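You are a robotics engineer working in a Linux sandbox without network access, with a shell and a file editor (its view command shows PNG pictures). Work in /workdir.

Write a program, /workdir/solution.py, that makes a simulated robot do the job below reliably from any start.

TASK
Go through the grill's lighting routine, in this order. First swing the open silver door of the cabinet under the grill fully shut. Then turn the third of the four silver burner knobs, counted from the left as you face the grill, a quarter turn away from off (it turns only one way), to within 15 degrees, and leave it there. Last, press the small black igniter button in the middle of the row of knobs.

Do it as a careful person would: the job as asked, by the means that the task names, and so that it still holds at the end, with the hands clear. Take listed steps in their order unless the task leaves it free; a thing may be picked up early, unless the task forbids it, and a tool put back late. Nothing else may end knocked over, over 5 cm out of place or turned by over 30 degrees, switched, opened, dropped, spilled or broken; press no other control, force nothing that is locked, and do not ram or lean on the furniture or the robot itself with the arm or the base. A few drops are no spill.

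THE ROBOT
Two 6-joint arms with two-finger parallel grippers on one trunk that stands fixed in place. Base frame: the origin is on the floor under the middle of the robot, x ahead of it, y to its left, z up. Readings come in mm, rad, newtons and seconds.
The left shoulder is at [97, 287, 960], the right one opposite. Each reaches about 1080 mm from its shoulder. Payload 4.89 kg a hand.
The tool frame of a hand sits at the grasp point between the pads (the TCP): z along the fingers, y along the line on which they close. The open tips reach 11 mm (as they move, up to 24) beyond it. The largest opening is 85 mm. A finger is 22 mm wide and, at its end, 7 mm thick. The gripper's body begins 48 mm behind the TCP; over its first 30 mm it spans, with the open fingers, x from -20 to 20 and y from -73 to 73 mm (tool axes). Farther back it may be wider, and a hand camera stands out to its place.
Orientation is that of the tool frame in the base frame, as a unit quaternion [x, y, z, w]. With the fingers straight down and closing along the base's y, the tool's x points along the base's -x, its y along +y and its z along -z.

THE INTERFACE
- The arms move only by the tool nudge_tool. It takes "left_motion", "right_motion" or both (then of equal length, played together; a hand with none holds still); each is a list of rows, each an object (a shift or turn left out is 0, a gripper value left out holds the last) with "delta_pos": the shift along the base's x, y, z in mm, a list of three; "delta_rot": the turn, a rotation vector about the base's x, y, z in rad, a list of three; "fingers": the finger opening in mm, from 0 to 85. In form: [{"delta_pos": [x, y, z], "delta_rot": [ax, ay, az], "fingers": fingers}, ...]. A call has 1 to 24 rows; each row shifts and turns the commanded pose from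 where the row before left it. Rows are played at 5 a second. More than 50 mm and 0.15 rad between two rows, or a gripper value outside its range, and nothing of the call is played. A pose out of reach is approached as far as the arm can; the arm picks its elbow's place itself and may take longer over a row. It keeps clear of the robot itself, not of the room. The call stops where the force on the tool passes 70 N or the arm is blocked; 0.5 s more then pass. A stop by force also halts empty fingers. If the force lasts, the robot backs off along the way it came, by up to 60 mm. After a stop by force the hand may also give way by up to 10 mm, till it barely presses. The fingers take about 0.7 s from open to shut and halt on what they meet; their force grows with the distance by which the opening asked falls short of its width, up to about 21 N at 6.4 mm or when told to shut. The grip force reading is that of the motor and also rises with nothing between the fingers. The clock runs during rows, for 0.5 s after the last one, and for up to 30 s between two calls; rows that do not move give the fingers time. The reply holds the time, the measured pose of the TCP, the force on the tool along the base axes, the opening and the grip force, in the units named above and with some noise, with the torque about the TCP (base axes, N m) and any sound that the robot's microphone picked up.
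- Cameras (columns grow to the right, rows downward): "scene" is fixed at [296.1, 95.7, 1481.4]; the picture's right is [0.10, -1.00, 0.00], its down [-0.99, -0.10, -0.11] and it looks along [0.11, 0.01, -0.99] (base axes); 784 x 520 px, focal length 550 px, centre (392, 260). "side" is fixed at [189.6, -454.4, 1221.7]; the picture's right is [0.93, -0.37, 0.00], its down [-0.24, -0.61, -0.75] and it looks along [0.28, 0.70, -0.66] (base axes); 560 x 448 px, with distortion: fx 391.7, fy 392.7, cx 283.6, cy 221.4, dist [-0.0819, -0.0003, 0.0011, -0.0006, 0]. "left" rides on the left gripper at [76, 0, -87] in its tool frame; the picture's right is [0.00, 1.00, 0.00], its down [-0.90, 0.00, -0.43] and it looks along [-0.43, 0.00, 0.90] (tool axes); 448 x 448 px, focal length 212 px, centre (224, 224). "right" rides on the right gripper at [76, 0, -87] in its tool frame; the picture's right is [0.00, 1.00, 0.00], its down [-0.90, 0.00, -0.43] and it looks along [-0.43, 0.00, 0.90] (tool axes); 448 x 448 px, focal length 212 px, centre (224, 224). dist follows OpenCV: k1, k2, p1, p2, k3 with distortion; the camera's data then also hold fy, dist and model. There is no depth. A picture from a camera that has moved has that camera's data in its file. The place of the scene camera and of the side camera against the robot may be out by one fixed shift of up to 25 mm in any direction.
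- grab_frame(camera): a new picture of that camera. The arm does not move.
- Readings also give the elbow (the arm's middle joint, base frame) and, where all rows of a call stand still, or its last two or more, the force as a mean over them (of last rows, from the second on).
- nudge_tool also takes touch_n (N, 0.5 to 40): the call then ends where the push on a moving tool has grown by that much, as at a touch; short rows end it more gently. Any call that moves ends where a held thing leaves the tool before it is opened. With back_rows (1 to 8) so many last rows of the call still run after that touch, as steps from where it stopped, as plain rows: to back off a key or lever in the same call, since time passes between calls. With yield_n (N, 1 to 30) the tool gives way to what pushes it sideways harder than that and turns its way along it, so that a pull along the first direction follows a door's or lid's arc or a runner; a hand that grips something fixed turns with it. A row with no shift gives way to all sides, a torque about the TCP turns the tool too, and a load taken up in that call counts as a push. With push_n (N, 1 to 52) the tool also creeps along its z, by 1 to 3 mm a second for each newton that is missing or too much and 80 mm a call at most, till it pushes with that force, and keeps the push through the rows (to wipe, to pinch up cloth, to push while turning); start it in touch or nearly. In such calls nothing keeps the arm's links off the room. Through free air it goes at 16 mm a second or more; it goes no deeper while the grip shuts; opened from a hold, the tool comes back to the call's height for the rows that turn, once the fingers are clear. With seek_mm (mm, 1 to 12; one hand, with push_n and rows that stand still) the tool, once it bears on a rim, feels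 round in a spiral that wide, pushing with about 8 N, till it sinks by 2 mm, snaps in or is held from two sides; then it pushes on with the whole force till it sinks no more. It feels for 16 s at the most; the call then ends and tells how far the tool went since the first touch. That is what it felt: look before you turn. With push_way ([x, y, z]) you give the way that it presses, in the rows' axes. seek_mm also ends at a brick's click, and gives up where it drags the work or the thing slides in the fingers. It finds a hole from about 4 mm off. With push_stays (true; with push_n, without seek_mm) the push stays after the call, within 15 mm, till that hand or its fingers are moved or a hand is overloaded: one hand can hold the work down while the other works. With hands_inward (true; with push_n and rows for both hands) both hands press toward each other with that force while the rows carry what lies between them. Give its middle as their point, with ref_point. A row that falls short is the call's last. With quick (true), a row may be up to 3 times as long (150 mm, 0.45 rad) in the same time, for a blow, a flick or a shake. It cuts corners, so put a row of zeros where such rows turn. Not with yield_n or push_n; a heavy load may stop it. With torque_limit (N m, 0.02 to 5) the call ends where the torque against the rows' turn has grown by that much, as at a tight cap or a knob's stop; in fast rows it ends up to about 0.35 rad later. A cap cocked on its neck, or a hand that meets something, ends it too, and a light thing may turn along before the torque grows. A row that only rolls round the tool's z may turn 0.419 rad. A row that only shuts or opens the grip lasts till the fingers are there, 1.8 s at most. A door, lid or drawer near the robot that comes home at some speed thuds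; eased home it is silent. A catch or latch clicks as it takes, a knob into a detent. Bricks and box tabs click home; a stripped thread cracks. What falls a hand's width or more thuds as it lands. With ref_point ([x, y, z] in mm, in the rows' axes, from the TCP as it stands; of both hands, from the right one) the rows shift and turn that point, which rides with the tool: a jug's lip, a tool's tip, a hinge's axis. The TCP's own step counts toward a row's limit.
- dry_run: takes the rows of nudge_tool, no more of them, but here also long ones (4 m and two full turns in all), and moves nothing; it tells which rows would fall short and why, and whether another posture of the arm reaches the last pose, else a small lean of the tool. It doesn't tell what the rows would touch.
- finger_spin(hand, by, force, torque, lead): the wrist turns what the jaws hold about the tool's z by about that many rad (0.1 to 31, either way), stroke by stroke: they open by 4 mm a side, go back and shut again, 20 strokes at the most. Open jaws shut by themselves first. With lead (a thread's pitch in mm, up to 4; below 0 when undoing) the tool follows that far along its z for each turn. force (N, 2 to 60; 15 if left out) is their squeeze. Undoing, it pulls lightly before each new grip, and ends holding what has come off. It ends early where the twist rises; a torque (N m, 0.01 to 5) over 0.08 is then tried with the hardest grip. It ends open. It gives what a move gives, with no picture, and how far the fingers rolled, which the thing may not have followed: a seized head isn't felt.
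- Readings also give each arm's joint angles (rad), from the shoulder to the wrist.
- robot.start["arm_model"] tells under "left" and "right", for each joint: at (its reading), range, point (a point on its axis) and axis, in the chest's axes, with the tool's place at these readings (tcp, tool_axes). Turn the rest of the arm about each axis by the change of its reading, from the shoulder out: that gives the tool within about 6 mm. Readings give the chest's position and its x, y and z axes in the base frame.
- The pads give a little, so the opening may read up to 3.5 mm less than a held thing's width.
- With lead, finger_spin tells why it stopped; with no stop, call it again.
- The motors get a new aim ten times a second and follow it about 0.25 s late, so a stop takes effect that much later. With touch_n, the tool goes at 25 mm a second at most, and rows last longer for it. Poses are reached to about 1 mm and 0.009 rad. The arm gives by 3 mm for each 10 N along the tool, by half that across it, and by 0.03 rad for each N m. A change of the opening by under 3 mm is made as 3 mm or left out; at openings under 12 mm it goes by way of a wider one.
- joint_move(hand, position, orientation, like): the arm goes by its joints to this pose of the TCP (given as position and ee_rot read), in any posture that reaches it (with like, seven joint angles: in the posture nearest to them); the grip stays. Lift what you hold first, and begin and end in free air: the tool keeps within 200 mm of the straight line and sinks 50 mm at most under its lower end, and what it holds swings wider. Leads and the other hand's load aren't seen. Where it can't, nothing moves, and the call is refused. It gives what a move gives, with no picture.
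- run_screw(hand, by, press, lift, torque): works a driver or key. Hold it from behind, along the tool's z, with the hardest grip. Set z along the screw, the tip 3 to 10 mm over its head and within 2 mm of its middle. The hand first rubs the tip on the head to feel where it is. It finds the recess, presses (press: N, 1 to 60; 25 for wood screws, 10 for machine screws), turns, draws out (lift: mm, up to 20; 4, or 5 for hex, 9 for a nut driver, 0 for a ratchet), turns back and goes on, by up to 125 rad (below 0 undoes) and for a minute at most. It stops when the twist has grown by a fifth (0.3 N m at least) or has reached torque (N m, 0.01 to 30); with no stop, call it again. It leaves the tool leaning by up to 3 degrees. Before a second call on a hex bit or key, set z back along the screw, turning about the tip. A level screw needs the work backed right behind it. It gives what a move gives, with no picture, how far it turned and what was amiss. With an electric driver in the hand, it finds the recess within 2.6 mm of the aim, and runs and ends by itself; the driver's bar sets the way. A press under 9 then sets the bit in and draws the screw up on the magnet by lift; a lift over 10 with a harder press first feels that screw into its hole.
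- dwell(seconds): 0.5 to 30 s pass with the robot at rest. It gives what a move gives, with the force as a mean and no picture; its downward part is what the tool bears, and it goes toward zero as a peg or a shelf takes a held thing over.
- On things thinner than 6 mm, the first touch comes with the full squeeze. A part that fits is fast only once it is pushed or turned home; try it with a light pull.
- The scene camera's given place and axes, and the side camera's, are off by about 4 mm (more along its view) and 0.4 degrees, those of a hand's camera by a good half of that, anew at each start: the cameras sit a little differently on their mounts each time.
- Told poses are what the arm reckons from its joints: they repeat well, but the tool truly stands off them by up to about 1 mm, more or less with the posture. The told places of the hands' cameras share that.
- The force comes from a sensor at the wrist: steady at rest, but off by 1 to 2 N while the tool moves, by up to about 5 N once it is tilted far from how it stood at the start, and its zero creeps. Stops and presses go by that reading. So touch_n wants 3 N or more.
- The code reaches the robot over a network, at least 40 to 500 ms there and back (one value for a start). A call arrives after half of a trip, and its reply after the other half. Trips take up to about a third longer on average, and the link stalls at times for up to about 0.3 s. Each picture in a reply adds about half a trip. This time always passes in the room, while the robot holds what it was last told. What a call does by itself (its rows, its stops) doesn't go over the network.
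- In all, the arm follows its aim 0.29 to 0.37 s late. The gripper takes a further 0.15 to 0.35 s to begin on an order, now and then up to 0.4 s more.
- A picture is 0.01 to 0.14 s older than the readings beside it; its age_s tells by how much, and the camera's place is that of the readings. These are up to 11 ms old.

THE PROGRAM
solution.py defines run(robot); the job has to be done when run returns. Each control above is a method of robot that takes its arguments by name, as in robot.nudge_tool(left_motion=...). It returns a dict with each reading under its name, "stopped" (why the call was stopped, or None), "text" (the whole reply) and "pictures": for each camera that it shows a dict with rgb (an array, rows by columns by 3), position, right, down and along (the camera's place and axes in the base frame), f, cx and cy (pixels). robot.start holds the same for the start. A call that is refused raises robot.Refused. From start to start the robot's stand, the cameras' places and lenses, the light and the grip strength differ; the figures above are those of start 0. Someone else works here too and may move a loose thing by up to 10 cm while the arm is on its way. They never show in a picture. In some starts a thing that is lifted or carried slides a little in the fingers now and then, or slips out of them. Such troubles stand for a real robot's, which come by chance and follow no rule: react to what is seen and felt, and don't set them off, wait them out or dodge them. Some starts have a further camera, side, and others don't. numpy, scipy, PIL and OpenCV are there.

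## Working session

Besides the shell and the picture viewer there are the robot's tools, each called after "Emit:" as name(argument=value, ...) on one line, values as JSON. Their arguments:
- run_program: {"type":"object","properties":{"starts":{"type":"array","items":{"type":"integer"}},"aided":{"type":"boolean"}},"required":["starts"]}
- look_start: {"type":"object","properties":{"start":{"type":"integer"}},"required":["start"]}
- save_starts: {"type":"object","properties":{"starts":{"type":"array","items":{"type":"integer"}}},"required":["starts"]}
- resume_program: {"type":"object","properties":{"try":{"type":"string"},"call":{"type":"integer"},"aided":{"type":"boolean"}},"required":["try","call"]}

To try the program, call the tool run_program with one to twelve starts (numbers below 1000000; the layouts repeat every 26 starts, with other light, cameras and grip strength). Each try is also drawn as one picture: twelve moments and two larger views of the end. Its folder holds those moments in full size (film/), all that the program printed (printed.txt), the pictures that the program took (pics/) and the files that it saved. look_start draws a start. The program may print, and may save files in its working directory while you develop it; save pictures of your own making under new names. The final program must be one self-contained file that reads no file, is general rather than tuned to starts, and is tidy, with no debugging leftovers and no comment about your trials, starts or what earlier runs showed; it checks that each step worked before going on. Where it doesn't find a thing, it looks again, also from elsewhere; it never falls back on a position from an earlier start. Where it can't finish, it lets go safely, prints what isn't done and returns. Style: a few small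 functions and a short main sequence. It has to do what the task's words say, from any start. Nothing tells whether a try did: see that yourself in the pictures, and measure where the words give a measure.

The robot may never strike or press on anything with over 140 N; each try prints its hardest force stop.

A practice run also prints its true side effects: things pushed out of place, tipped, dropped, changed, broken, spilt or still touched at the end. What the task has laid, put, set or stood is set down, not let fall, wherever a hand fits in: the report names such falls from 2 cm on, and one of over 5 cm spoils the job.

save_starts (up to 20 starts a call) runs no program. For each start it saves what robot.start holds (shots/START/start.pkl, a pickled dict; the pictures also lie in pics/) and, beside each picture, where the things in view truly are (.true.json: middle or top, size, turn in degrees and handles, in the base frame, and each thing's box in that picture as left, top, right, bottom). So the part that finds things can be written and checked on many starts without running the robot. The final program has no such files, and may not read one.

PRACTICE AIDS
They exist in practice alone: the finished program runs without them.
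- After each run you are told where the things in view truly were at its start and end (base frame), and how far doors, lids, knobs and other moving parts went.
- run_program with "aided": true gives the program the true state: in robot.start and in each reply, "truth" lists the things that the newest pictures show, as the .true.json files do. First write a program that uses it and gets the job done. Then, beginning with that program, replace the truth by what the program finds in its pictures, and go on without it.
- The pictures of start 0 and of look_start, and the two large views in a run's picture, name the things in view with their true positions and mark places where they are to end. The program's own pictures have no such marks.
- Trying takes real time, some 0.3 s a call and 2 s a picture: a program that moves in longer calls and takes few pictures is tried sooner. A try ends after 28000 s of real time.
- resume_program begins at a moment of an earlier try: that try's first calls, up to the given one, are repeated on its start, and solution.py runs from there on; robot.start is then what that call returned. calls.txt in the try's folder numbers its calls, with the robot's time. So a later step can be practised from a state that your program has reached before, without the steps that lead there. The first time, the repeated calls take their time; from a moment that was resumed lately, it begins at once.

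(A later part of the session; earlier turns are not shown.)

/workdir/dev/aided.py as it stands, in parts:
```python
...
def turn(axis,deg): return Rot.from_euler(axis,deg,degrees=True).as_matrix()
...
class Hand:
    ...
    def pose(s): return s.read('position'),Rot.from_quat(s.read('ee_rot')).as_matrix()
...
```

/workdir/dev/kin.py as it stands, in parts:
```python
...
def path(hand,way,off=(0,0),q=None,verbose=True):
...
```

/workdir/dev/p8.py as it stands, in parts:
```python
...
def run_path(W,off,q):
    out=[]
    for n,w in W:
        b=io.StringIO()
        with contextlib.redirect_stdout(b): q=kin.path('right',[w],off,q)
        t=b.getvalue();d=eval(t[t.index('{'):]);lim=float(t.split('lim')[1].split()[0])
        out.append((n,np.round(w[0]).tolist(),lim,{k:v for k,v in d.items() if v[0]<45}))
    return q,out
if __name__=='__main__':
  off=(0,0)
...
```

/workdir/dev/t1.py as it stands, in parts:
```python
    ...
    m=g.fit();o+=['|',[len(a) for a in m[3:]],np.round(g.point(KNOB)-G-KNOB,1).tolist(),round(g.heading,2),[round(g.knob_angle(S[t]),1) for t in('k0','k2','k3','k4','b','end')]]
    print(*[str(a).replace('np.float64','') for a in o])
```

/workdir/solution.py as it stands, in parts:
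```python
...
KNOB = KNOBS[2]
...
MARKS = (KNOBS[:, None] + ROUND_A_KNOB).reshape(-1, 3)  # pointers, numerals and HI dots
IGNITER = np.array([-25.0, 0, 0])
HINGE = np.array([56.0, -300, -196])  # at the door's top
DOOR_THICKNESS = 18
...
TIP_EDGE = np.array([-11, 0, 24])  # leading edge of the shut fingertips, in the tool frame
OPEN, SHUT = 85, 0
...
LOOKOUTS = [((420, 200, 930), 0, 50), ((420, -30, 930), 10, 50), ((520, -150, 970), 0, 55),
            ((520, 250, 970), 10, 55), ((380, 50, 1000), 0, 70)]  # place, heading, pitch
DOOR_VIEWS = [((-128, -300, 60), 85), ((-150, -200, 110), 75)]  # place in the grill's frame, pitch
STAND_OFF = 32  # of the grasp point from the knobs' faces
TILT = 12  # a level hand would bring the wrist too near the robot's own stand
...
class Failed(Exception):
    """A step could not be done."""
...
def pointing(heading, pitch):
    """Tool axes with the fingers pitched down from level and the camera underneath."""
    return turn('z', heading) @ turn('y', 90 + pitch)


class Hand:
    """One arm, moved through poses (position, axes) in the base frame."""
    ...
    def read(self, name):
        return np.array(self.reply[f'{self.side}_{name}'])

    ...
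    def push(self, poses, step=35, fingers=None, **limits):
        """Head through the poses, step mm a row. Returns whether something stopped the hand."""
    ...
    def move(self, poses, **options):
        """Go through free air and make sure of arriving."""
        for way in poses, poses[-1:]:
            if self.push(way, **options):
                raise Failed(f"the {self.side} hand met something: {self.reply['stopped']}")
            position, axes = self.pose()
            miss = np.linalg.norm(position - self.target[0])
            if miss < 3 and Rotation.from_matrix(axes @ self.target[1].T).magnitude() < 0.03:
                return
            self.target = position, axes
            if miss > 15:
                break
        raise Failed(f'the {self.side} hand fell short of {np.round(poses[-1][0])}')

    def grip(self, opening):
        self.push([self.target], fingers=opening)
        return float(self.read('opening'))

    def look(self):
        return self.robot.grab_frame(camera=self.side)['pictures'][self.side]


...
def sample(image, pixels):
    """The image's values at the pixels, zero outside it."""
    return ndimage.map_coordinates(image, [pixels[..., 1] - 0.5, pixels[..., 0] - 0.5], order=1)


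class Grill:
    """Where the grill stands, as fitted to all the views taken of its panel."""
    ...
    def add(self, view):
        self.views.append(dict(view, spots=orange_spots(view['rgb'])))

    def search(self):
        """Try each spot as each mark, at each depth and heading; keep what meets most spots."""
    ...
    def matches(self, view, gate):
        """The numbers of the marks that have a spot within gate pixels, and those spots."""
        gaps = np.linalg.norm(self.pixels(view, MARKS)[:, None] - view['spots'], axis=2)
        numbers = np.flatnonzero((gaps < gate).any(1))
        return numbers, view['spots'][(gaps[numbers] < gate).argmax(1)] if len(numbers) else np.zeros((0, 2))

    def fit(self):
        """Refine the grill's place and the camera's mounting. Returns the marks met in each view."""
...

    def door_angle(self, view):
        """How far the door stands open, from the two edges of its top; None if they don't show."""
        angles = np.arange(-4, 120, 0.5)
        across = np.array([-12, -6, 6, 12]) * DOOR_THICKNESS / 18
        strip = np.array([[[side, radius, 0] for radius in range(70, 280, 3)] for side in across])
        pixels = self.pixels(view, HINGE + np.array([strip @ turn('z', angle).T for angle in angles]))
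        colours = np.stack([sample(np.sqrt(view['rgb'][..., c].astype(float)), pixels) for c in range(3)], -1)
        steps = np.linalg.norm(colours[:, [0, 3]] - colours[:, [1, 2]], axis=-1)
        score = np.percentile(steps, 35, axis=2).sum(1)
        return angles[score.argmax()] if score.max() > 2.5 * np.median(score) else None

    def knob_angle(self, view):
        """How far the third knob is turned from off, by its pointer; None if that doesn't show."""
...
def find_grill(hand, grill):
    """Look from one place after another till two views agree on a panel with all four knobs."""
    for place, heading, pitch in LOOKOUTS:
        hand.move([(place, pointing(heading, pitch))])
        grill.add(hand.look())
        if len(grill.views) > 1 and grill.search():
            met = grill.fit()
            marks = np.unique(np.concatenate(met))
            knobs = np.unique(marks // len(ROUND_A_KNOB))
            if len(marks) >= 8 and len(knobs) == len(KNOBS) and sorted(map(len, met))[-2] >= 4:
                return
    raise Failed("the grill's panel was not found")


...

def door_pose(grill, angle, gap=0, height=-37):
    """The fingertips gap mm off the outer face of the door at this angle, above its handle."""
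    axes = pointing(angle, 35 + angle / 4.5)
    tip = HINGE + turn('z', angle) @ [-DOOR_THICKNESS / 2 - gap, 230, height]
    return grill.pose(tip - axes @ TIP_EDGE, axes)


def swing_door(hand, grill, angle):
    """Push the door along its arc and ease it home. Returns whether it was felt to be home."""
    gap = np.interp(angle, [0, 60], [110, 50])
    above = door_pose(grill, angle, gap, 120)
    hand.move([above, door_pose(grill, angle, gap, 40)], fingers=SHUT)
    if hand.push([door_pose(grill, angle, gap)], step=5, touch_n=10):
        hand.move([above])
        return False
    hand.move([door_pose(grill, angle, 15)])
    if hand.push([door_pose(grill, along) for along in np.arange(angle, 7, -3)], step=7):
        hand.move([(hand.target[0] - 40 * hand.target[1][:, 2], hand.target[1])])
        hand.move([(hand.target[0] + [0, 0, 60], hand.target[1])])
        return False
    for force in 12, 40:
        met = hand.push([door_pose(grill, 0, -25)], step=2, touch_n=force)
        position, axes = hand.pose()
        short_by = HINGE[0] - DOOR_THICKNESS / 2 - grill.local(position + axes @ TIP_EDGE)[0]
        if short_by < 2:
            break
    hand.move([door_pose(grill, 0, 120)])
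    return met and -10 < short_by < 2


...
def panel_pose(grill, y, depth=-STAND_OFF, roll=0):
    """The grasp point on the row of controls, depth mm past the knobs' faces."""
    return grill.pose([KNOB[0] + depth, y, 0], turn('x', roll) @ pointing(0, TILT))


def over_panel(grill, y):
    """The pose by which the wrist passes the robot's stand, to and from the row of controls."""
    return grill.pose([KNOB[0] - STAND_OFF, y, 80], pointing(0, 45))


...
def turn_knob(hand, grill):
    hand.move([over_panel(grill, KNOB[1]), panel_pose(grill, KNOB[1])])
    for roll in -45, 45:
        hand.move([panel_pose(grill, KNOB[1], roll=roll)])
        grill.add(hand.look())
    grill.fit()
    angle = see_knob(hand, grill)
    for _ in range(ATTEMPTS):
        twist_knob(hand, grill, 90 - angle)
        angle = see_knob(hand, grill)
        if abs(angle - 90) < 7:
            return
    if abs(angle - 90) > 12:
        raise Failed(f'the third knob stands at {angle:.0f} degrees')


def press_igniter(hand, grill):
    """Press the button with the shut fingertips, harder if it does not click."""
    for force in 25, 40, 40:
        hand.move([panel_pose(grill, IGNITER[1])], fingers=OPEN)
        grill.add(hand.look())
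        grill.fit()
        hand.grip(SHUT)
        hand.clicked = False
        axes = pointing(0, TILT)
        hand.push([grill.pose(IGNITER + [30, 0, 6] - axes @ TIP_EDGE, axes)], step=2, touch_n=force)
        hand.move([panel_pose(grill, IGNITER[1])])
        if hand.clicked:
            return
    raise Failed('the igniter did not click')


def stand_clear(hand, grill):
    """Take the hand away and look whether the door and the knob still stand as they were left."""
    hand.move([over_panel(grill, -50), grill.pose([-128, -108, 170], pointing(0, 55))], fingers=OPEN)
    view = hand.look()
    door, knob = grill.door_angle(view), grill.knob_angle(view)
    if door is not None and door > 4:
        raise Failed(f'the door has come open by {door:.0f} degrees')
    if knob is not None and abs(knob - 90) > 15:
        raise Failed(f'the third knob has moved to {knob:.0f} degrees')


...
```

```bash
cd /workdir/dev && cat > p10.py <<'EOF'
from p8 import *
def dp(grill, angle, gap=0, height=-37, lean=0):
    axes = pointing(angle, 35 + angle / 4.5 + lean)
    tip = HINGE + turn('z', angle) @ [-DOOR_THICKNESS / 2 - gap, 230, height]
    return grill.pose(tip - axes @ TIP_EDGE, axes)
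for off in (0,0),(0,-50):
  g=Grill();g.origin=np.array([552+off[0],250+off[1],748.]);g.heading=0
  q0=kin.path('right',[(np.array([600,-100,1000.]),pointing(0,90))],off,verbose=False)
  DV=('dv',g.pose(DOOR_VIEWS[0][0],pointing(0,85)))
  q0,_=run_path([DV],off,q0)
  for lean in (20,):
    for a in (0,5,15,30,45,60,75,93,115):
        gap=np.interp(a,[0,30],[110,50])
        q,o=run_path([('ab',dp(g,a,gap,100,lean)),('lo',dp(g,a,gap,-37,lean)),('in',dp(g,a,15))]+[('sw',dp(g,b)) for b in np.linspace(a,0,5)]+[('bk',dp(g,0,120)),('up',dp(g,0,120,100,lean)),DV],off,q0)
        print(off,lean,a,[(x[0],x[2] if x[2]<.3 else '',x[3]) for x in o if x[3] or x[2]<.3])
EOF
python p10.py
```

```text
(0, 0) 20 0 [('ab', '', {'knobs': (44, 'tips')}), ('in', '', {'box': (39, 'tips')}), ('sw', '', {'box': (32, 'tips')}), ('sw', '', {'box': (32, 'tips')}), ('sw', '', {'box': (32, 'tips')}), ('sw', '', {'box': (32, 'tips')}), ('sw', '', {'box': (32, 'tips')}), ('up', '', {'plate': (40, 'w2')})]
(0, 0) 20 5 [('sw', '', {'box': (39, 'tips')}), ('sw', '', {'box': (37, 'tips')}), ('sw', '', {'box': (35, 'tips')}), ('sw', '', {'box': (34, 'tips')}), ('sw', '', {'box': (32, 'tips')}), ('up', '', {'plate': (40, 'w2')})]
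(0, 0) 20 15 [('sw', '', {'box': (44, 'tips')}), ('sw', '', {'box': (37, 'tips')}), ('sw', '', {'box': (32, 'tips')}), ('up', '', {'plate': (40, 'w2')})]
(0, 0) 20 30 [('sw', '', {'box': (44, 'tips')}), ('sw', '', {'box': (32, 'tips')}), ('up', '', {'plate': (40, 'w2')})]
(0, 0) 20 45 [('lo', '', {'plate': (35, 'w2')}), ('sw', '', {'box': (32, 'tips')}), ('up', '', {'plate': (40, 'w2')})]
(0, 0) 20 60 [('lo', '', {'plate': (32, 'w2')}), ('sw', '', {'box': (32, 'tips')}), ('up', '', {'plate': (40, 'w2')})]
(0, 0) 20 75 [('lo', '', {'plate': (41, 'w2')}), ('sw', '', {'box': (32, 'tips')}), ('up', '', {'plate': (40, 'w2')})]
(0, 0) 20 93 [('sw', '', {'box': (32, 'tips')}), ('up', '', {'plate': (40, 'w2')})]
(0, 0) 20 115 [('sw', '', {'box': (32, 'tips')}), ('up', '', {'plate': (40, 'w2')})]
(0, -50) 20 0 [('ab', '', {'knobs': (44, 'tips')}), ('in', '', {'box': (39, 'tips')}), ('sw', '', {'box': (32, 'tips')}), ('sw', '', {'box': (32, 'tips')}), ('sw', '', {'box': (32, 'tips')}), ('sw', '', {'box': (32, 'tips')}), ('sw', '', {'box': (32, 'tips')}), ('up', '', {'plate': (38, 'w2')})]
(0, -50) 20 5 [('sw', '', {'box': (39, 'tips')}), ('sw', '', {'box': (37, 'tips')}), ('sw', '', {'box': (35, 'tips')}), ('sw', '', {'box': (34, 'tips')}), ('sw', '', {'box': (32, 'tips')}), ('up', '', {'plate': (38, 'w2')})]
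(0, -50) 20 15 [('sw', '', {'box': (44, 'tips')}), ('sw', '', {'box': (37, 'tips')}), ('sw', '', {'box': (32, 'tips')}), ('up', '', {'plate': (38, 'w2')})]
(0, -50) 20 30 [('sw', '', {'box': (44, 'tips')}), ('sw', '', {'box': (32, 'tips')}), ('up', '', {'plate': (38, 'w2')})]
(0, -50) 20 45 [('ab', '', {'plate': (42, 'w2')}), ('lo', '', {'plate': (29, 'w2')}), ('sw', '', {'box': (32, 'tips')}), ('up', '', {'plate': (38, 'w2')})]
(0, -50) 20 60 [('lo', '', {'plate': (25, 'w2')}), ('sw', '', {'box': (32, 'tips')}), ('up', '', {'plate': (38, 'w2')})]
(0, -50) 20 75 [('lo', '', {'plate': (35, 'w2')}), ('in', '', {'plate': (42, 'w2')}), ('sw', '', {'box': (32, 'tips')}), ('up', '', {'plate': (38, 'w2')})]
(0, -50) 20 93 [('sw', '', {'box': (32, 'tips')}), ('up', '', {'plate': (38, 'w2')})]
(0, -50) 20 115 [('sw', '', {'box': (32, 'tips')}), ('up', '', {'plate': (38, 'w2')})]
```

```bash
cd /workdir && python - <<'EOF'
s=open('solution.py').read()
s=s.replace('''def door_pose(grill, angle, gap=0, height=-37):
    """The fingertips gap mm off the outer face of the door at this angle, above its handle."""
    axes = pointing(angle, 35 + angle / 4.5)
''','''def door_pose(grill, angle, gap=0, height=-37, steeper=0):
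    """The fingertips gap mm off the outer face of the door at this angle, above its handle."""
    axes = pointing(angle, 35 + angle / 4.5 + steeper)
''')
s=s.replace('''    gap = np.interp(angle, [0, 60], [110, 50])
    above = door_pose(grill, angle, gap, 120)
    hand.move([above, door_pose(grill, angle, gap, 40)], fingers=SHUT)
    if hand.push([door_pose(grill, angle, gap)], step=5, touch_n=10):
        hand.move([above])
        return False
''','''    gap = np.interp(angle, [0, 30], [110, 50])
    high, low, beside = (door_pose(grill, angle, gap, height, steeper=20) for height in (100, 40, -37))
    hand.move([high, low], fingers=SHUT)
    if hand.push([beside], step=5, touch_n=10):
        hand.move([high])
        return False
''')
s=s.replace('''def over_panel(grill, y):
    """The pose by which the wrist passes the robot's stand, to and from the row of controls."""
    return grill.pose([KNOB[0] - STAND_OFF, y, 80], pointing(0, 45))
''','''def under_panel(grill, y):
    """The pose by which the wrist gets round the robot's stand, to and from the row of controls."""
    return grill.pose([KNOB[0] - STAND_OFF, y, -100], pointing(0, 50))
''')
s=s.replace('over_panel(grill, KNOB[1])','under_panel(grill, KNOB[1])').replace('over_panel(grill, -50)','under_panel(grill, IGNITER[1])')
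open('solution.py','w').write(s)
EOF
cd dev && cat > p7.py <<'EOF'
from p8 import *
for off in [(0,0),(0,-50),(100,-100)]:
    g=Grill();g.origin=np.array([552+off[0],250+off[1],748.]);g.heading=0
    W=[('look',(np.array(p,float),pointing(h,t))) for p,h,t in LOOKOUTS]
    dv=[('dv',g.pose(p,pointing(0,t))) for p,t in DOOR_VIEWS]
    def door(a):
        gap=np.interp(a,[0,30],[110,50])
        return [('above%d'%a,door_pose(g,a,gap,100,20)),('low',door_pose(g,a,gap,-37,20))]+[('sw',door_pose(g,b)) for b in np.linspace(a,0,4)]+[('back',door_pose(g,0,120))]
    W+=dv+door(93)+dv[:1]+door(5)+dv[:1]+door(45)+dv[:1]+door(115)+dv+[('under',under_panel(g,-108)),('pp',panel_pose(g,-108)),('r',panel_pose(g,-108,roll=-45)),('r',panel_pose(g,-108,roll=45)),('b',panel_pose(g,0)),('under',under_panel(g,0)),('end',g.pose([-128,-108,170],pointing(0,55)))]
    q=kin.path('right',[(np.array([600,-100,1000.]),pointing(0,90))],off,verbose=False)
    print(off)
    q,o=run_path(W,off,q)
    for n,p,lim,d in o:
        d={k:v for k,v in d.items() if v[0]<32}
        if d or lim<.15: print('  ',n,p,lim,d)
EOF
python p7.py
```

```text
(0, 0)
   dv [424.0, -50.0, 808.0] 0.73 {'plate': (29, 'w2')}
   dv [424.0, -50.0, 808.0] 0.73 {'plate': (29, 'w2')}
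   dv [424.0, -50.0, 808.0] 0.73 {'plate': (29, 'w2')}
   dv [424.0, -50.0, 808.0] 0.73 {'plate': (29, 'w2')}
   pp [478.0, 142.0, 748.0] 0.4 {'plate': (23, 'w3'), 'knobs': (14, 'tips')}
   r [478.0, 142.0, 748.0] 0.21 {'plate': (23, 'w3'), 'knobs': (14, 'tips')}
   r [478.0, 142.0, 748.0] 0.55 {'plate': (23, 'w3'), 'knobs': (14, 'tips')}
   b [478.0, 250.0, 748.0] 0.33 {'plate': (23, 'w3'), 'knobs': (14, 'tips')}
   under [478.0, 250.0, 648.0] 0.76 {'plate': (25, 'w2'), 'knobs': (14, 'tips')}
   end [424.0, 142.0, 918.0] 0.9 {'knobs': (31, 'tips')}
(0, -50)
   dv [424.0, -100.0, 808.0] 0.63 {'plate': (25, 'w2')}
   dv [424.0, -100.0, 808.0] 0.63 {'plate': (25, 'w2')}
   low [389.0, 7.0, 532.0] 0.7 {'plate': (29, 'w2')}
   dv [424.0, -100.0, 808.0] 0.63 {'plate': (25, 'w2')}
   dv [424.0, -100.0, 808.0] 0.63 {'plate': (25, 'w2')}
   pp [478.0, 92.0, 748.0] 0.45 {'plate': (23, 'w3'), 'knobs': (14, 'tips')}
   r [478.0, 92.0, 748.0] 0.25 {'plate': (23, 'w3'), 'knobs': (14, 'tips')}
   r [478.0, 92.0, 748.0] 0.42 {'plate': (23, 'w3'), 'knobs': (14, 'tips')}
   b [478.0, 200.0, 748.0] 0.36 {'plate': (23, 'w3'), 'knobs': (14, 'tips')}
   under [478.0, 200.0, 648.0] 0.81 {'plate': (25, 'w2'), 'knobs': (14, 'tips')}
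   end [424.0, 92.0, 918.0] 0.92 {'knobs': (31, 'tips')}
(100, -100)
   pp [578.0, 42.0, 748.0] 0.57 {'knobs': (14, 'tips')}
   r [578.0, 42.0, 748.0] 0.44 {'knobs': (14, 'tips')}
   r [578.0, 42.0, 748.0] 0.39 {'knobs': (14, 'tips')}
   b [578.0, 150.0, 748.0] 0.52 {'knobs': (14, 'tips')}
   under [578.0, 150.0, 648.0] 0.79 {'knobs': (14, 'tips')}
   end [524.0, 42.0, 918.0] 0.95 {'knobs': (31, 'tips')}
```

Emit:
run_program(starts=[104,105])

```text
start 104: the program ran to its end; ended at 110 s after 42 calls; force stops 0; side effects: none; picture: runs/009_start104/film.png
truly, at the start (base frame, mm): right cabinet door middle [472.0, -56.0, 338.0], turned to 93.2 degrees (shut 0.0, open 115.0); third burner knob middle [527.0, 142.0, 748.0], turned to 0.0 degrees (shut 0.0, open 180.0); igniter button middle [534.0, 250.0, 748.0], slid to -0.0 (shut 0.0, open 5.0); battery cover middle [567.0, -134.0, 813.0], turned to -0.0 degrees (shut 0.0, open 100.0); second burner knob middle [527.0, 358.0, 748.0], turned to 0.0 degrees (shut 0.0, open 180.0); first burner knob middle [527.0, 508.0, 748.0], turned to 0.0 degrees (shut 0.0, open 180.0); fourth burner knob middle [527.0, -8.0, 748.0], turned to 0.0 degrees (shut 0.0, open 180.0); flame tent middle [850.0, -8.0, 816.0], turned -90.0 degrees; right cooking grate middle [849.0, 76.0, 889.0], turned -89.0 degrees; cast iron griddle middle [870.0, -280.0, 902.0], turned 0.0 degrees; flame tent middle [850.0, 142.0, 816.0], turned -90.0 degrees; left cooking grate middle [850.0, 421.0, 889.0], turned -90.0 degrees
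truly, at the end (base frame, mm): right cabinet door middle [609.0, 86.0, 338.0], turned to -0.0 degrees (shut 0.0, open 115.0); third burner knob middle [527.0, 142.0, 748.0], turned to 90.4 degrees (shut 0.0, open 180.0); igniter button middle [534.0, 250.0, 748.0], slid to -0.0 (shut 0.0, open 5.0); fourth burner knob middle [527.0, -8.0, 748.0], turned to 0.0 degrees (shut 0.0, open 180.0); first burner knob middle [527.0, 508.0, 748.0], turned to 0.0 degrees (shut 0.0, open 180.0); second burner knob middle [527.0, 358.0, 748.0], turned to 0.0 degrees (shut 0.0, open 180.0); battery cover middle [567.0, -134.0, 813.0], turned to -0.0 degrees (shut 0.0, open 100.0); right cooking grate middle [849.0, 76.0, 889.0], turned -89.0 degrees; wire brush middle [668.0, 870.0, 880.0], turned -88.0 degrees; flame tent middle [850.0, 142.0, 816.0], turned -90.0 degrees
truly, parts that move: right cabinet door turns from 0 (shut) to 115 (open) degrees: 93.2 at the start, -0 to 93.2 on the way, -0 at the end; third burner knob turns from 0 (shut) to 180 (open) degrees: 0 at the start, 0 to 90.4 on the way, 90.4 at the end; igniter button slides from 0 (shut) to 5 (open) mm: -0 at the start, -0 to 2 on the way, -0 at the end; battery cover turns from 0 (shut) to 100 (open) degrees: -0 at the start, -0 to -0 on the way, -0 at the end; second burner knob turns from 0 (shut) to 180 (open) degrees: 0 at the start, 0 to 0 on the way, 0 at the end; first burner knob turns from 0 (shut) to 180 (open) degrees: 0 at the start, 0 to 0 on the way, 0 at the end; fourth burner knob turns from 0 (shut) to 180 (open) degrees: 0 at the start, 0 to 0 on the way, 0 at the end; left cabinet door turns from 0 (shut) to 115 (open) degrees: 0 at the start, 0 to 0 on the way, 0 at the end
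Done: the door is shut, the third knob is at a quarter turn and the igniter was pressed.

start 105: the program ran to its end; ended at 87 s after 42 calls; force stops 0; side effects: none; picture: runs/009_start105/film.png
truly, at the start (base frame, mm): right cabinet door middle [572.0, -156.0, 338.0], turned to 93.2 degrees (shut 0.0, open 115.0); third burner knob middle [627.0, 42.0, 748.0], turned to 0.0 degrees (shut 0.0, open 180.0); igniter button middle [634.0, 150.0, 748.0], slid to -0.0 (shut 0.0, open 5.0); battery cover middle [667.0, -234.0, 813.0], turned to -0.0 degrees (shut 0.0, open 100.0); fourth burner knob middle [627.0, -108.0, 748.0], turned to 0.0 degrees (shut 0.0, open 180.0); second burner knob middle [627.0, 258.0, 748.0], turned to 0.0 degrees (shut 0.0, open 180.0); first burner knob middle [627.0, 408.0, 748.0], turned to 0.0 degrees (shut 0.0, open 180.0); left cooking grate middle [950.0, 321.0, 889.0], turned -90.0 degrees; flame tent middle [950.0, 258.0, 816.0], turned -90.0 degrees; flame tent middle [950.0, 408.0, 816.0], turned -90.0 degrees; right cooking grate middle [950.0, -21.0, 889.0], turned -90.0 degrees; flame tent middle [950.0, -108.0, 816.0], turned -90.0 degrees
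truly, at the end (base frame, mm): right cabinet door middle [709.0, -14.0, 338.0], turned to -0.0 degrees (shut 0.0, open 115.0); third burner knob middle [627.0, 42.0, 748.0], turned to 90.4 degrees (shut 0.0, open 180.0); igniter button middle [634.0, 150.0, 748.0], slid to -0.0 (shut 0.0, open 5.0); fourth burner knob middle [627.0, -108.0, 748.0], turned to 0.0 degrees (shut 0.0, open 180.0); second burner knob middle [627.0, 258.0, 748.0], turned to 0.0 degrees (shut 0.0, open 180.0); battery cover middle [667.0, -234.0, 813.0], turned to -0.0 degrees (shut 0.0, open 100.0); first burner knob middle [627.0, 408.0, 748.0], turned to 0.0 degrees (shut 0.0, open 180.0); steel grill tongs middle [606.0, 835.0, 875.0], turned -90.0 degrees; right cooking grate middle [950.0, -21.0, 889.0], turned -90.0 degrees; wire brush middle [768.0, 770.0, 880.0], turned -88.0 degrees; flame tent middle [950.0, 42.0, 816.0], turned -90.0 degrees
truly, parts that move: right cabinet door turns from 0 (shut) to 115 (open) degrees: 93.2 at the start, -0 to 93.2 on the way, -0 at the end; third burner knob turns from 0 (shut) to 180 (open) degrees: 0 at the start, 0 to 90.4 on the way, 90.4 at the end; igniter button slides from 0 (shut) to 5 (open) mm: -0 at the start, -0 to 2.2 on the way, -0 at the end; battery cover turns from 0 (shut) to 100 (open) degrees: -0 at the start, -0 to -0 on the way, -0 at the end; fourth burner knob turns from 0 (shut) to 180 (open) degrees: 0 at the start, 0 to 0 on the way, 0 at the end; second burner knob turns from 0 (shut) to 180 (open) degrees: 0 at the start, 0 to 0 on the way, 0 at the end; first burner knob turns from 0 (shut) to 180 (open) degrees: 0 at the start, 0 to 0 on the way, 0 at the end; left cabinet door turns from 0 (shut) to 115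 (open) degrees: 0 at the start, 0 to 0 on the way, 0 at the end
Done: the door is shut, the third knob is at a quarter turn and the igniter was pressed.
```

```bash
cd /workdir/runs/009_start104 && ls . film pics && cut -c1-260 calls.txt && cat printed.txt
```

```text
.:
calls.txt
film
film.png
pics
printed.txt
solution.py

film:
00_0s.png
01_13s.png
02_21s.png
03_33s.png
04_49s.png
05_54s.png
06_67s.png
07_73s.png
08_83s.png
09_96s.png
10_102s.png
11_110s.png

pics:
000_left.json
000_left.png
000_right.json
000_right.png
000_scene.json
000_scene.png
000_side.json
000_side.png
006_right.json
006_right.png
009_right.json
009_right.png
011_right.json
011_right.png
027_right.json
027_right.png
031_right.json
031_right.png
033_right.json
033_right.png
036_right.json
036_right.png
048_right.json
048_right.png
050_right.json
050_right.png
059_right.json
059_right.png
1 1.8 s nudge_tool
2 3.6 s nudge_tool
3 5.8 s nudge_tool
4 9.1 s nudge_tool
5 9.6 s grab_frame
6 12.5 s nudge_tool
7 13.1 s grab_frame
8 16.1 s nudge_tool
9 16.6 s grab_frame
10 21.3 s nudge_tool
11 25.6 s nudge_tool
12 27.4 s nudge_tool
13 33.4 s nudge_tool
14 39.5 s nudge_tool
15 42.8 s nudge_tool
16 48.5 s nudge_tool
17 50.5 s nudge_tool
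18 53.9 s nudge_tool
19 54.5 s grab_frame
20 58.7 s nudge_tool
21 61.3 s nudge_tool
22 61.8 s grab_frame
23 66.0 s nudge_tool
24 66.5 s grab_frame
25 69.4 s nudge_tool
26 70.0 s grab_frame
27 72.8 s nudge_tool
28 75.3 s nudge_tool
29 78.3 s nudge_tool
30 83.4 s nudge_tool
31 86.2 s nudge_tool
32 87.6 s nudge_tool
33 90.2 s nudge_tool
34 90.7 s grab_frame
35 93.0 s nudge_tool
36 93.5 s grab_frame
37 96.1 s nudge_tool
38 101.5 s nudge_tool
39 102.9 s nudge_tool
40 104.3 s nudge_tool
41 108.5 s nudge_tool
42 109.1 s grab_frame
Done: the door is shut, the third knob is at a quarter turn and the igniter was pressed.
```

View /workdir/runs/009_start104/film.png

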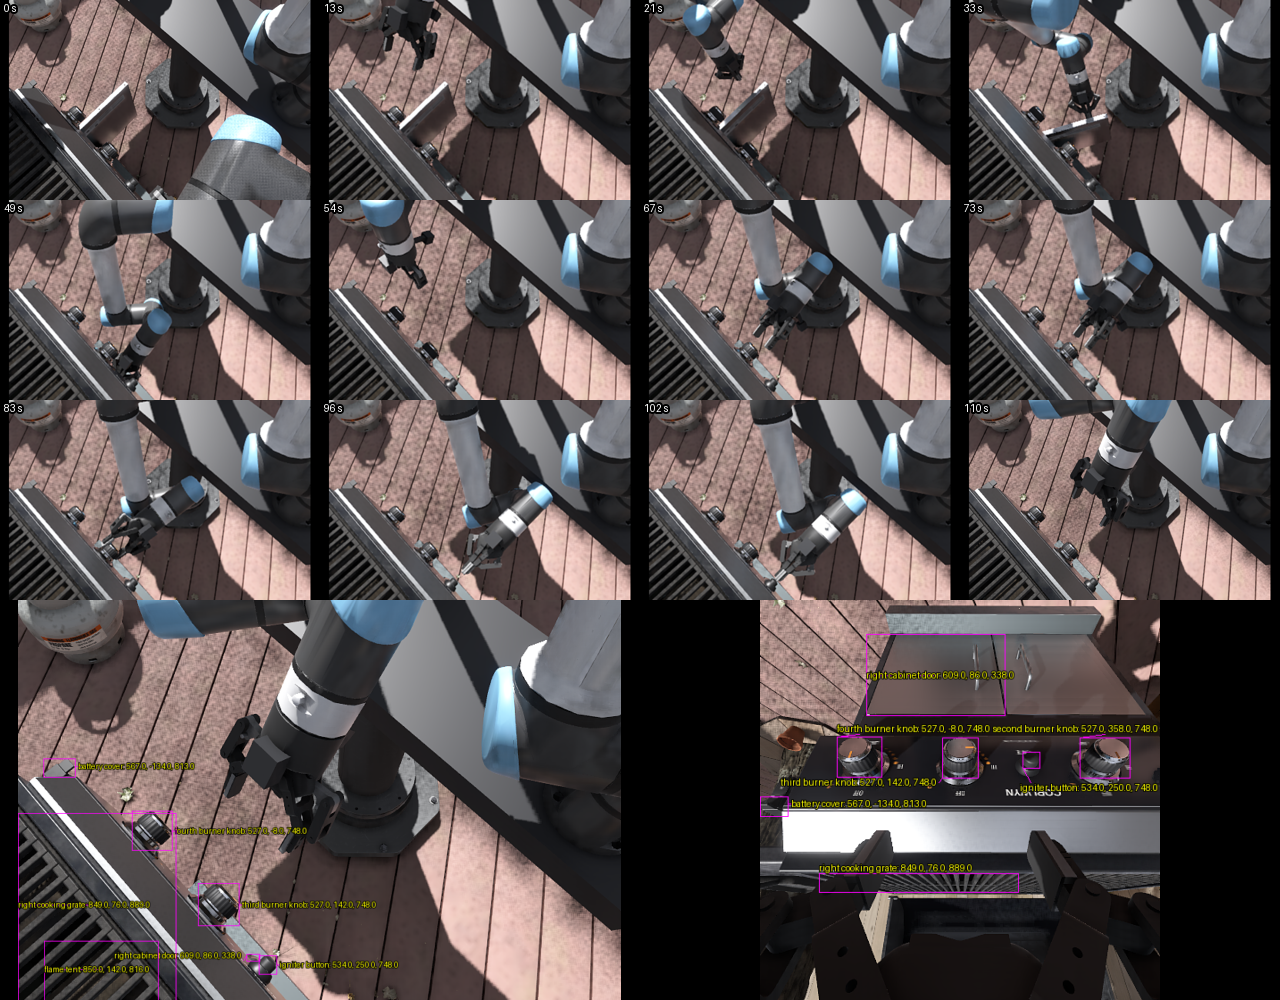

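```bash
cd /workdir && cp solution.py dev/main1.py && cat >> solution.py <<'EOF'


def run(robot):
    hand = Hand(robot, 'right')
    def show(tag):
        r = hand.reply
        tr = r['truth']; tr = tr['things'] if isinstance(tr, dict) else tr
        print(tag, r['right_position'], r['right_wrist_force'], r.get('heard'), r['stopped'], [t['now'] for t in tr if t['name'] == 'igniter button'], r['time_s'])
    p, axes = hand.pose()
    goal = (np.array([552., 250, 748]) + IGNITER + [30, 0, 6] - axes @ TIP_EDGE, axes)
    hand.look()
    hand.push([goal], step=2, touch_n=25); show('touch25')
    print(hand.reply['text'])
    hand.move([(p, axes)]); show('back')
    hand.push([goal], step=2, touch_n=5); show('touch5')
    hand.push([hand.target] * 8, push_n=30); show('push30')
    print(hand.reply['text'][-700:])
    hand.target = hand.pose()
    hand.push([hand.target] * 3); show('still')
    hand.move([(p, axes)]); show('back')
EOF
```

```text
(no output)
```

Emit:
resume_program(try="009_start104", call=37, aided=true)

```text
start 104: the program ran to its end; ended at 117 s after 9 calls; force stops 0; side effects: none; picture: runs/010_start104/film.png
truly, at the start (base frame, mm): right cabinet door middle [472.0, -56.0, 338.0], turned to 93.2 degrees (shut 0.0, open 115.0); third burner knob middle [527.0, 142.0, 748.0], turned to 0.0 degrees (shut 0.0, open 180.0); igniter button middle [534.0, 250.0, 748.0], slid to -0.0 (shut 0.0, open 5.0); battery cover middle [567.0, -134.0, 813.0], turned to -0.0 degrees (shut 0.0, open 100.0); second burner knob middle [527.0, 358.0, 748.0], turned to 0.0 degrees (shut 0.0, open 180.0); first burner knob middle [527.0, 508.0, 748.0], turned to 0.0 degrees (shut 0.0, open 180.0); fourth burner knob middle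 [527.0, -8.0, 748.0], turned to 0.0 degrees (shut 0.0, open 180.0); flame tent middle [850.0, -8.0, 816.0], turned -90.0 degrees; right cooking grate middle [849.0, 76.0, 889.0], turned -89.0 degrees; cast iron griddle middle [870.0, -280.0, 902.0], turned 0.0 degrees; flame tent middle [850.0, 142.0, 816.0], turned -90.0 degrees; left cooking grate middle [850.0, 421.0, 889.0], turned -90.0 degrees
truly, at the end (base frame, mm): right cabinet door middle [609.0, 86.0, 338.0], turned to -0.0 degrees (shut 0.0, open 115.0); third burner knob middle [527.0, 142.0, 748.0], turned to 90.4 degrees (shut 0.0, open 180.0); igniter button middle [534.0, 250.0, 748.0], slid to -0.0 (shut 0.0, open 5.0); second burner knob middle [527.0, 358.0, 748.0], turned to 0.0 degrees (shut 0.0, open 180.0); fourth burner knob middle [527.0, -8.0, 748.0], turned to 0.0 degrees (shut 0.0, open 180.0); first burner knob middle [527.0, 508.0, 748.0], turned to 0.0 degrees (shut 0.0, open 180.0); flame tent middle [850.0, 142.0, 816.0], turned -90.0 degrees; battery cover middle [567.0, -134.0, 813.0], turned to -0.0 degrees (shut 0.0, open 100.0); right cooking grate middle [849.0, 76.0, 889.0], turned -89.0 degrees; left cooking grate middle [850.0, 421.0, 889.0], turned -90.0 degrees; wire brush middle [668.0, 870.0, 880.0], turned -88.0 degrees; drip tray middle [903.0, 250.0, 615.0], slid to -0.0 (shut 0.0, open 400.0)
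truly, parts that move: right cabinet door turns from 0 (shut) to 115 (open) degrees: 93.2 at the start, -0 to 93.2 on the way, -0 at the end; third burner knob turns from 0 (shut) to 180 (open) degrees: 0 at the start, 0 to 90.4 on the way, 90.4 at the end; igniter button slides from 0 (shut) to 5 (open) mm: -0 at the start, -0 to 5 on the way, -0 at the end; battery cover turns from 0 (shut) to 100 (open) degrees: -0 at the start, -0 to -0 on the way, -0 at the end; second burner knob turns from 0 (shut) to 180 (open) degrees: 0 at the start, 0 to 0 on the way, 0 at the end; first burner knob turns from 0 (shut) to 180 (open) degrees: 0 at the start, 0 to 0 on the way, 0 at the end; fourth burner knob turns from 0 (shut) to 180 (open) degrees: 0 at the start, 0 to 0 on the way, 0 at the end; left cabinet door turns from 0 (shut) to 115 (open) degrees: 0 at the start, 0 to 0 on the way, 0 at the end
touch25 [503.6, 250.3, 747.1] [-11.2, 0.3, -0.3] click stopped in row 22 (right hand): the force on the tool changed by as much as was asked; the commanded pose now lies on the row's line, as far along as the tool got [1.8] 102.3
time_s: 102.3
left_position: [420.4, 499.7, 1000.0]
left_ee_rot: [0.001, 1.0, 0.0, 0.0]
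left_wrist_force: [0.3, -0.2, -0.1]
left_torque: [0.03, 0.06, -0.01]
left_opening: 85.2
left_finger_force: 0.0
left_joint angles: [-0.588, -0.305, 0.0, 2.196, 1.89, 1.571, -0.59]
left_elbow: [-41.9, 343.0, 1365.0]
right_position: [503.6, 250.3, 747.1]
right_ee_rot: [0.003, 0.774, -0.005, 0.633]
right_wrist_force: [-11.2, 0.3, -0.3]
right_torque: [-0.06, -0.14, -0.32]
right_opening: 0.0
right_finger_force: 28.1
right_joint angles: [1.082, 1.426, 0.0, 1.089, 3.669, 2.625, 0.365]
right_elbow: [251.1, -45.1, 1021.0]
right joints allow a turn about the tool's z of: [2.618, -3.316]
chest position: [-0.1, 0.0, 959.8]
chest axes: [[1.0, 0.0, 0.0002], [0.0, 1.0, 0.0], [-0.0002, 0.0, 1.0]]
heard: click
stopped in row 22 (right hand): the force on the tool changed by as much as was asked; the commanded pose now lies on the row's line, as far along as the tool got
back [477.5, 249.5, 747.5] [-2.7, 2.3, -0.8] None None [-0.0] 105.1
touch5 [501.2, 250.0, 747.6] [-4.8, 2.3, -0.3] None stopped in row 15 (right hand): the force on the tool changed by as much as was asked; the commanded pose now lies on the row's line, as far along as the tool got [-0.0] 109.2
push30 [507.0, 250.2, 747.2] [-30.0, -4.8, 4.8] click None [5.0] 112.0
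[0.05, 0.05, -0.01]
left_opening: 85.2
left_finger_force: 0.0
left_joint angles: [-0.588, -0.305, 0.0, 2.196, 1.89, 1.571, -0.59]
left_elbow: [-41.9, 343.0, 1365.0]
right_position: [507.0, 250.2, 747.2]
right_ee_rot: [0.006, 0.773, -0.002, 0.634]
right_wrist_force: [-30.0, -4.8, 4.8]
right_mean force: [-22.09, -1.55, 3.72]
right_torque: [-0.08, -0.43, -0.41]
right_opening: 0.0
right_finger_force: 28.5
right_joint angles: [1.077, 1.433, 0.0, 1.077, 3.672, 2.623, 0.363]
right_elbow: [252.9, -46.1, 1018.9]
right joints allow a turn about the tool's z of: [2.618, -3.316]
chest position: [-0.5, -0.2, 959.8]
chest axes: [[1.0, 0.0, 0.0007], [0.0, 1.0, 0.0002], [-0.0007, -0.0002, 1.0]]
heard: click
still [507.0, 250.2, 747.2] [-30.0, -4.7, 4.9] None None [5.0] 113.8
back [477.4, 249.2, 746.8] [-2.0, 2.1, -0.6] None None [-0.0] 116.6
```

```bash
cd /workdir && cp dev/main1.py solution.py && python - <<'EOF'
s=open('solution.py').read()
a=s.index('def press_igniter'); b=s.index('def stand_clear')
s=s[:a]+'''def press_igniter(hand, grill):
    """Touch the button with the shut fingertips and press it in, harder if it does not click."""
    axes = pointing(0, TILT)
    for force in 35, 50, 50:
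        hand.move([panel_pose(grill, IGNITER[1])], fingers=OPEN)
        grill.refine(hand.look())
        hand.grip(SHUT)
        hand.clicked = False
        if hand.push([grill.pose(IGNITER + [14, 0, 6] - axes @ TIP_EDGE, axes)], step=2, touch_n=6):
            hand.push([hand.target] * 8, push_n=force)
            hand.target = hand.pose()
        hand.move([panel_pose(grill, IGNITER[1])])
        if hand.clicked:
            return
    raise Failed('the igniter did not click')


'''+s[b:]
s=s.replace('if miss > 15:','if miss > 25:')
s=s.replace('''    def door_angle(self, view):''','''    def refine(self, view):
        self.add(view)
        self.fit()

    def door_angle(self, view):''')
s=s.replace('''        grill.add(hand.look())
        grill.fit()
        angle = grill.door_angle(grill.views[-1])
''','''        view = hand.look()
        grill.refine(view)
        angle = grill.door_angle(view)
''')
s=s.replace('''        grill.add(hand.look())
    grill.fit()
    angle = see_knob''','''        grill.refine(hand.look())
    angle = see_knob''')
s=s.replace('''        gaps = np.linalg.norm(self.pixels(view, MARKS)[:, None] - view['spots'], axis=2)
        numbers = np.flatnonzero((gaps < gate).any(1))
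        return numbers, view['spots'][(gaps[numbers] < gate).argmax(1)] if len(numbers) else np.zeros((0, 2))
''','''        gaps = np.linalg.norm(self.pixels(view, MARKS)[:, None] - view['spots'], axis=2)
        near = gaps < gate
        numbers = np.flatnonzero(near.any(1))
        return numbers, view['spots'][[near[number].argmax() for number in numbers]]
''')
open('solution.py','w').write(s)
EOF
cat runs/009_start104/pics/027_right.json | head -c 700; echo
cat > dev/t2.py <<'EOF'
import sys,glob,json,time;sys.path.insert(0,'/workdir')
from solution import *
from PIL import Image
def load(f):
    d=json.load(open(f.replace('.png','.json')));d['rgb']=np.array(Image.open(f).convert('RGB'))
    for k in ('position','right','down','along'): d[k]=np.array(d[k])
    return d
def door_scores(self,view):
    angles = np.arange(-4, 120, 0.5)
    across = np.array([-12, -6, 6, 12]) * DOOR_THICKNESS / 18
    strip = np.array([[[side, radius, 0] for radius in range(70, 280, 3)] for side in across])
    pixels = self.pixels(view, HINGE + np.array([strip @ turn('z', angle).T for angle in angles]))
    colours = np.stack([sample(np.sqrt(view['rgb'][..., c].astype(float)), pixels) for c in range(3)], -1)
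    steps = np.linalg.norm(colours[:, [0, 3]] - colours[:, [1, 2]], axis=-1)
    score = np.percentile(steps, 35, axis=2).sum(1)
    a=angles[score.argmax()]
    return a,round(score.max()/np.median(score),1),round(score[abs(angles-a)>8].max()/np.median(score),1)
if __name__=='__main__':
  for run in sys.argv[1:]:
    fs=sorted(glob.glob(run+'/pics/*_right.png'))[1:];V=[load(f) for f in fs]
    g=Grill();g.add(V[0]);g.add(V[1]);t=time.time();g.search();m=g.fit()
    out=[run.split('/')[-1],len(V),'met',[len(x) for x in m],np.round(g.origin,1),'%.1f s'%(time.time()-t)]
    if len(V)==10:
        g.refine(V[2]);out+=['open',door_scores(g,V[2])]
        g.refine(V[3]);out+=['shut',door_scores(g,V[3])]
        g.refine(V[4]);g.refine(V[5]);out+=[np.round(g.origin,1),'%.2f'%g.heading,'k',*[None if (a:=g.knob_angle(V[i])) is None else round(a,1) for i in (6,7,9)]]
        g.refine(V[8]);out+=['end',door_scores(g,V[9])]
    print(*[str(o).replace('np.float64','') for o in out])
EOF
python dev/t2.py runs/009_*
```

```text
{"position": [339.9, -49.2, 886.2], "right": [0.0023, 1.0, -0.0099], "down": [0.8593, 0.0031, 0.5114], "along": [0.5114, -0.0097, -0.8593], "f": 212.5, "cx": 224.0, "cy": 224.0, "age_s": 0.043}
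009_start104 10 met [10, 6] [551.1 250.5 746.9] 0.4 s open ((93.0), (9.8), (6.3)) shut ((-0.5), (20.4), (5.3)) [551.6 250.  747.3] 0.08 k -1.0 90.5 88.5 end ((-0.5), (30.2), (3.2))
009_start105 10 met [11, 11] [653.  153.7 745.2] 0.8 s open ((93.0), (8.5), (6.1)) shut ((0.0), (33.5), (6.1)) [652.  149.9 747.8] -0.06 k -0.5 90.0 91.0 end ((0.0), (58.0), (4.3))
```

View /workdir/runs/009_start104/pics/027_right.png

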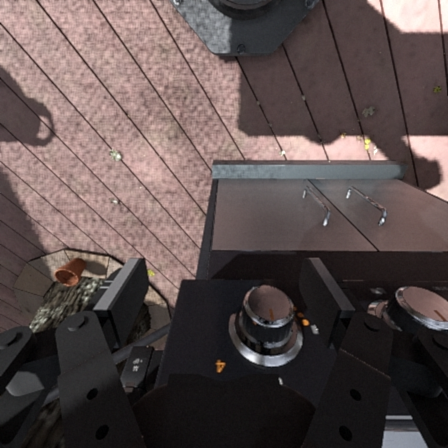

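```bash
cd /workdir && cat dev/t1.py && cat > dev/t3.py <<'EOF'
from t2 import *
import pickle
def prof(self,view):
    angles = np.arange(-4, 120, 0.5)
    across = np.array([-12, -6, 6, 12]) * DOOR_THICKNESS / 18
    strip = np.array([[[side, radius, 0] for radius in range(70, 280, 3)] for side in across])
    pixels = self.pixels(view, HINGE + np.array([strip @ turn('z', angle).T for angle in angles]))
    colours = np.stack([sample(np.sqrt(view['rgb'][..., c].astype(float)), pixels) for c in range(3)], -1)
    steps = np.linalg.norm(colours[:, [0, 3]] - colours[:, [1, 2]], axis=-1)
    return angles,np.percentile(steps, 35, axis=2)
def sets():
    for r in sorted(glob.glob('/workdir/runs/00[78]_*')):
        S={t:p for t,p,_ in pickle.load(open(r+'/shots.pkl','rb'))}
        yield r,[S['s1'],S['s2'],S['door']]
    for r in sorted(glob.glob('/workdir/runs/*')):
        if int(r.split('/')[-1][:3])>=9:
            fs=sorted(glob.glob(r+'/pics/*_right.png'))[1:]
            if len(fs)>=10: yield r,[load(f) for f in fs[:3]]
if __name__=='__main__':
  ims=[]
  for r,V in sets():
    g=Grill();g.add(V[0]);g.add(V[1]);g.search();g.fit();g.refine(V[2])
    a,s2=prof(g,V[2]);s=s2.sum(1)
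    pk=[i for i in np.argsort(-s) if s[i]==s[max(0,i-5):i+6].max()][:4]
    print(r.split('/')[-1],'med %.2f'%np.median(s),[(float(a[i]),*np.round(s2[i],1).tolist()) for i in pk])
    ims.append(V[2]['rgb'][60:330,120:400])
  while len(ims)%5: ims.append(ims[0]*0)
  Image.fromarray(np.vstack([np.hstack(ims[i:i+5]) for i in range(0,len(ims),5)])).save('/workdir/dev/m0.png')
EOF
cd dev && python t3.py
```

```text
import sys,time;sys.path.insert(0,'/workdir')
from solution import *
from v1 import load
for n,G,S in load():
    G=G+[8,0,0];g=Grill();t=time.time()
    g.add(S['s1']);g.add(S['s2']);g.search();e0=g.origin-G;h0=g.heading;m=g.fit();t=time.time()-t
    o=[n[4:],np.round(e0).tolist(),h0,[len(a) for a in m],len(set(np.concatenate(m))),np.round(g.origin-G,1).tolist(),round(g.heading,2),'%.1fs'%t]
    g.add(S['door']);g.fit();o+=['|',np.round(g.origin-G,1).tolist(),[g.door_angle(S[t]) for t in('door','end')]]
    for t in('k0','k1','k2'): g.add(S[t])
    m=g.fit();o+=['|',[len(a) for a in m[3:]],np.round(g.point(KNOB)-G-KNOB,1).tolist(),round(g.heading,2),[round(g.knob_angle(S[t]),1) for t in('k0','k2','k3','k4','b','end')]]
    print(*[str(a).replace('np.float64','') for a in o])
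007_start3 med 0.84 [(93.0, 4.4, 3.6), (-1.0, 5.1, 0.2), (4.0, 0.4, 2.6), (101.0, 1.1, 1.7)]
008_start0 med 0.93 [(93.0, 2.8, 3.0), (0.0, 5.0, 0.3), (6.0, 0.8, 1.5), (102.0, 0.7, 1.3)]
008_start1 med 0.77 [(93.5, 2.2, 2.6), (-0.5, 4.1, 0.1), (3.5, 0.3, 1.9), (116.0, 1.5, 0.5)]
008_start10 med 0.65 [(93.0, 3.0, 3.1), (-0.5, 5.5, 0.1), (3.5, 0.2, 1.9), (107.0, 0.8, 1.3)]
008_start14 med 0.71 [(93.0, 3.7, 2.6), (-0.5, 5.8, 0.2), (4.0, 0.3, 2.2), (101.0, 1.0, 1.3)]
008_start2 med 0.57 [(93.5, 1.7, 3.6), (0.0, 3.2, 0.1), (4.0, 0.3, 1.6), (116.5, 1.3, 0.4)]
008_start4 med 0.50 [(93.5, 1.8, 3.7), (0.0, 4.6, 0.1), (4.5, 0.4, 1.8), (102.0, 0.9, 1.2)]
008_start5 med 0.87 [(93.0, 2.5, 2.2), (-0.5, 3.7, 0.3), (4.0, 0.4, 1.5), (115.5, 1.0, 0.7)]
008_start6 med 0.60 [(93.0, 3.4, 2.5), (-0.5, 4.6, 0.1), (4.0, 0.3, 2.1), (101.0, 1.0, 1.3)]
008_start7 med 0.64 [(93.5, 2.3, 3.1), (-0.5, 5.1, 0.1), (4.0, 0.2, 2.4), (104.5, 1.0, 1.3)]
008_start9 med 0.70 [(93.5, 2.5, 3.3), (-0.5, 4.7, 0.2), (4.0, 0.4, 1.8), (105.0, 0.8, 1.2)]
009_start104 med 0.73 [(93.0, 3.8, 3.4), (-0.5, 4.4, 0.2), (100.5, 1.1, 1.2), (4.5, 0.4, 1.8)]
009_start105 med 0.84 [(93.0, 4.2, 3.0), (-1.0, 5.0, 0.2), (3.5, 0.4, 2.8), (103.0, 1.4, 1.8)]
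```

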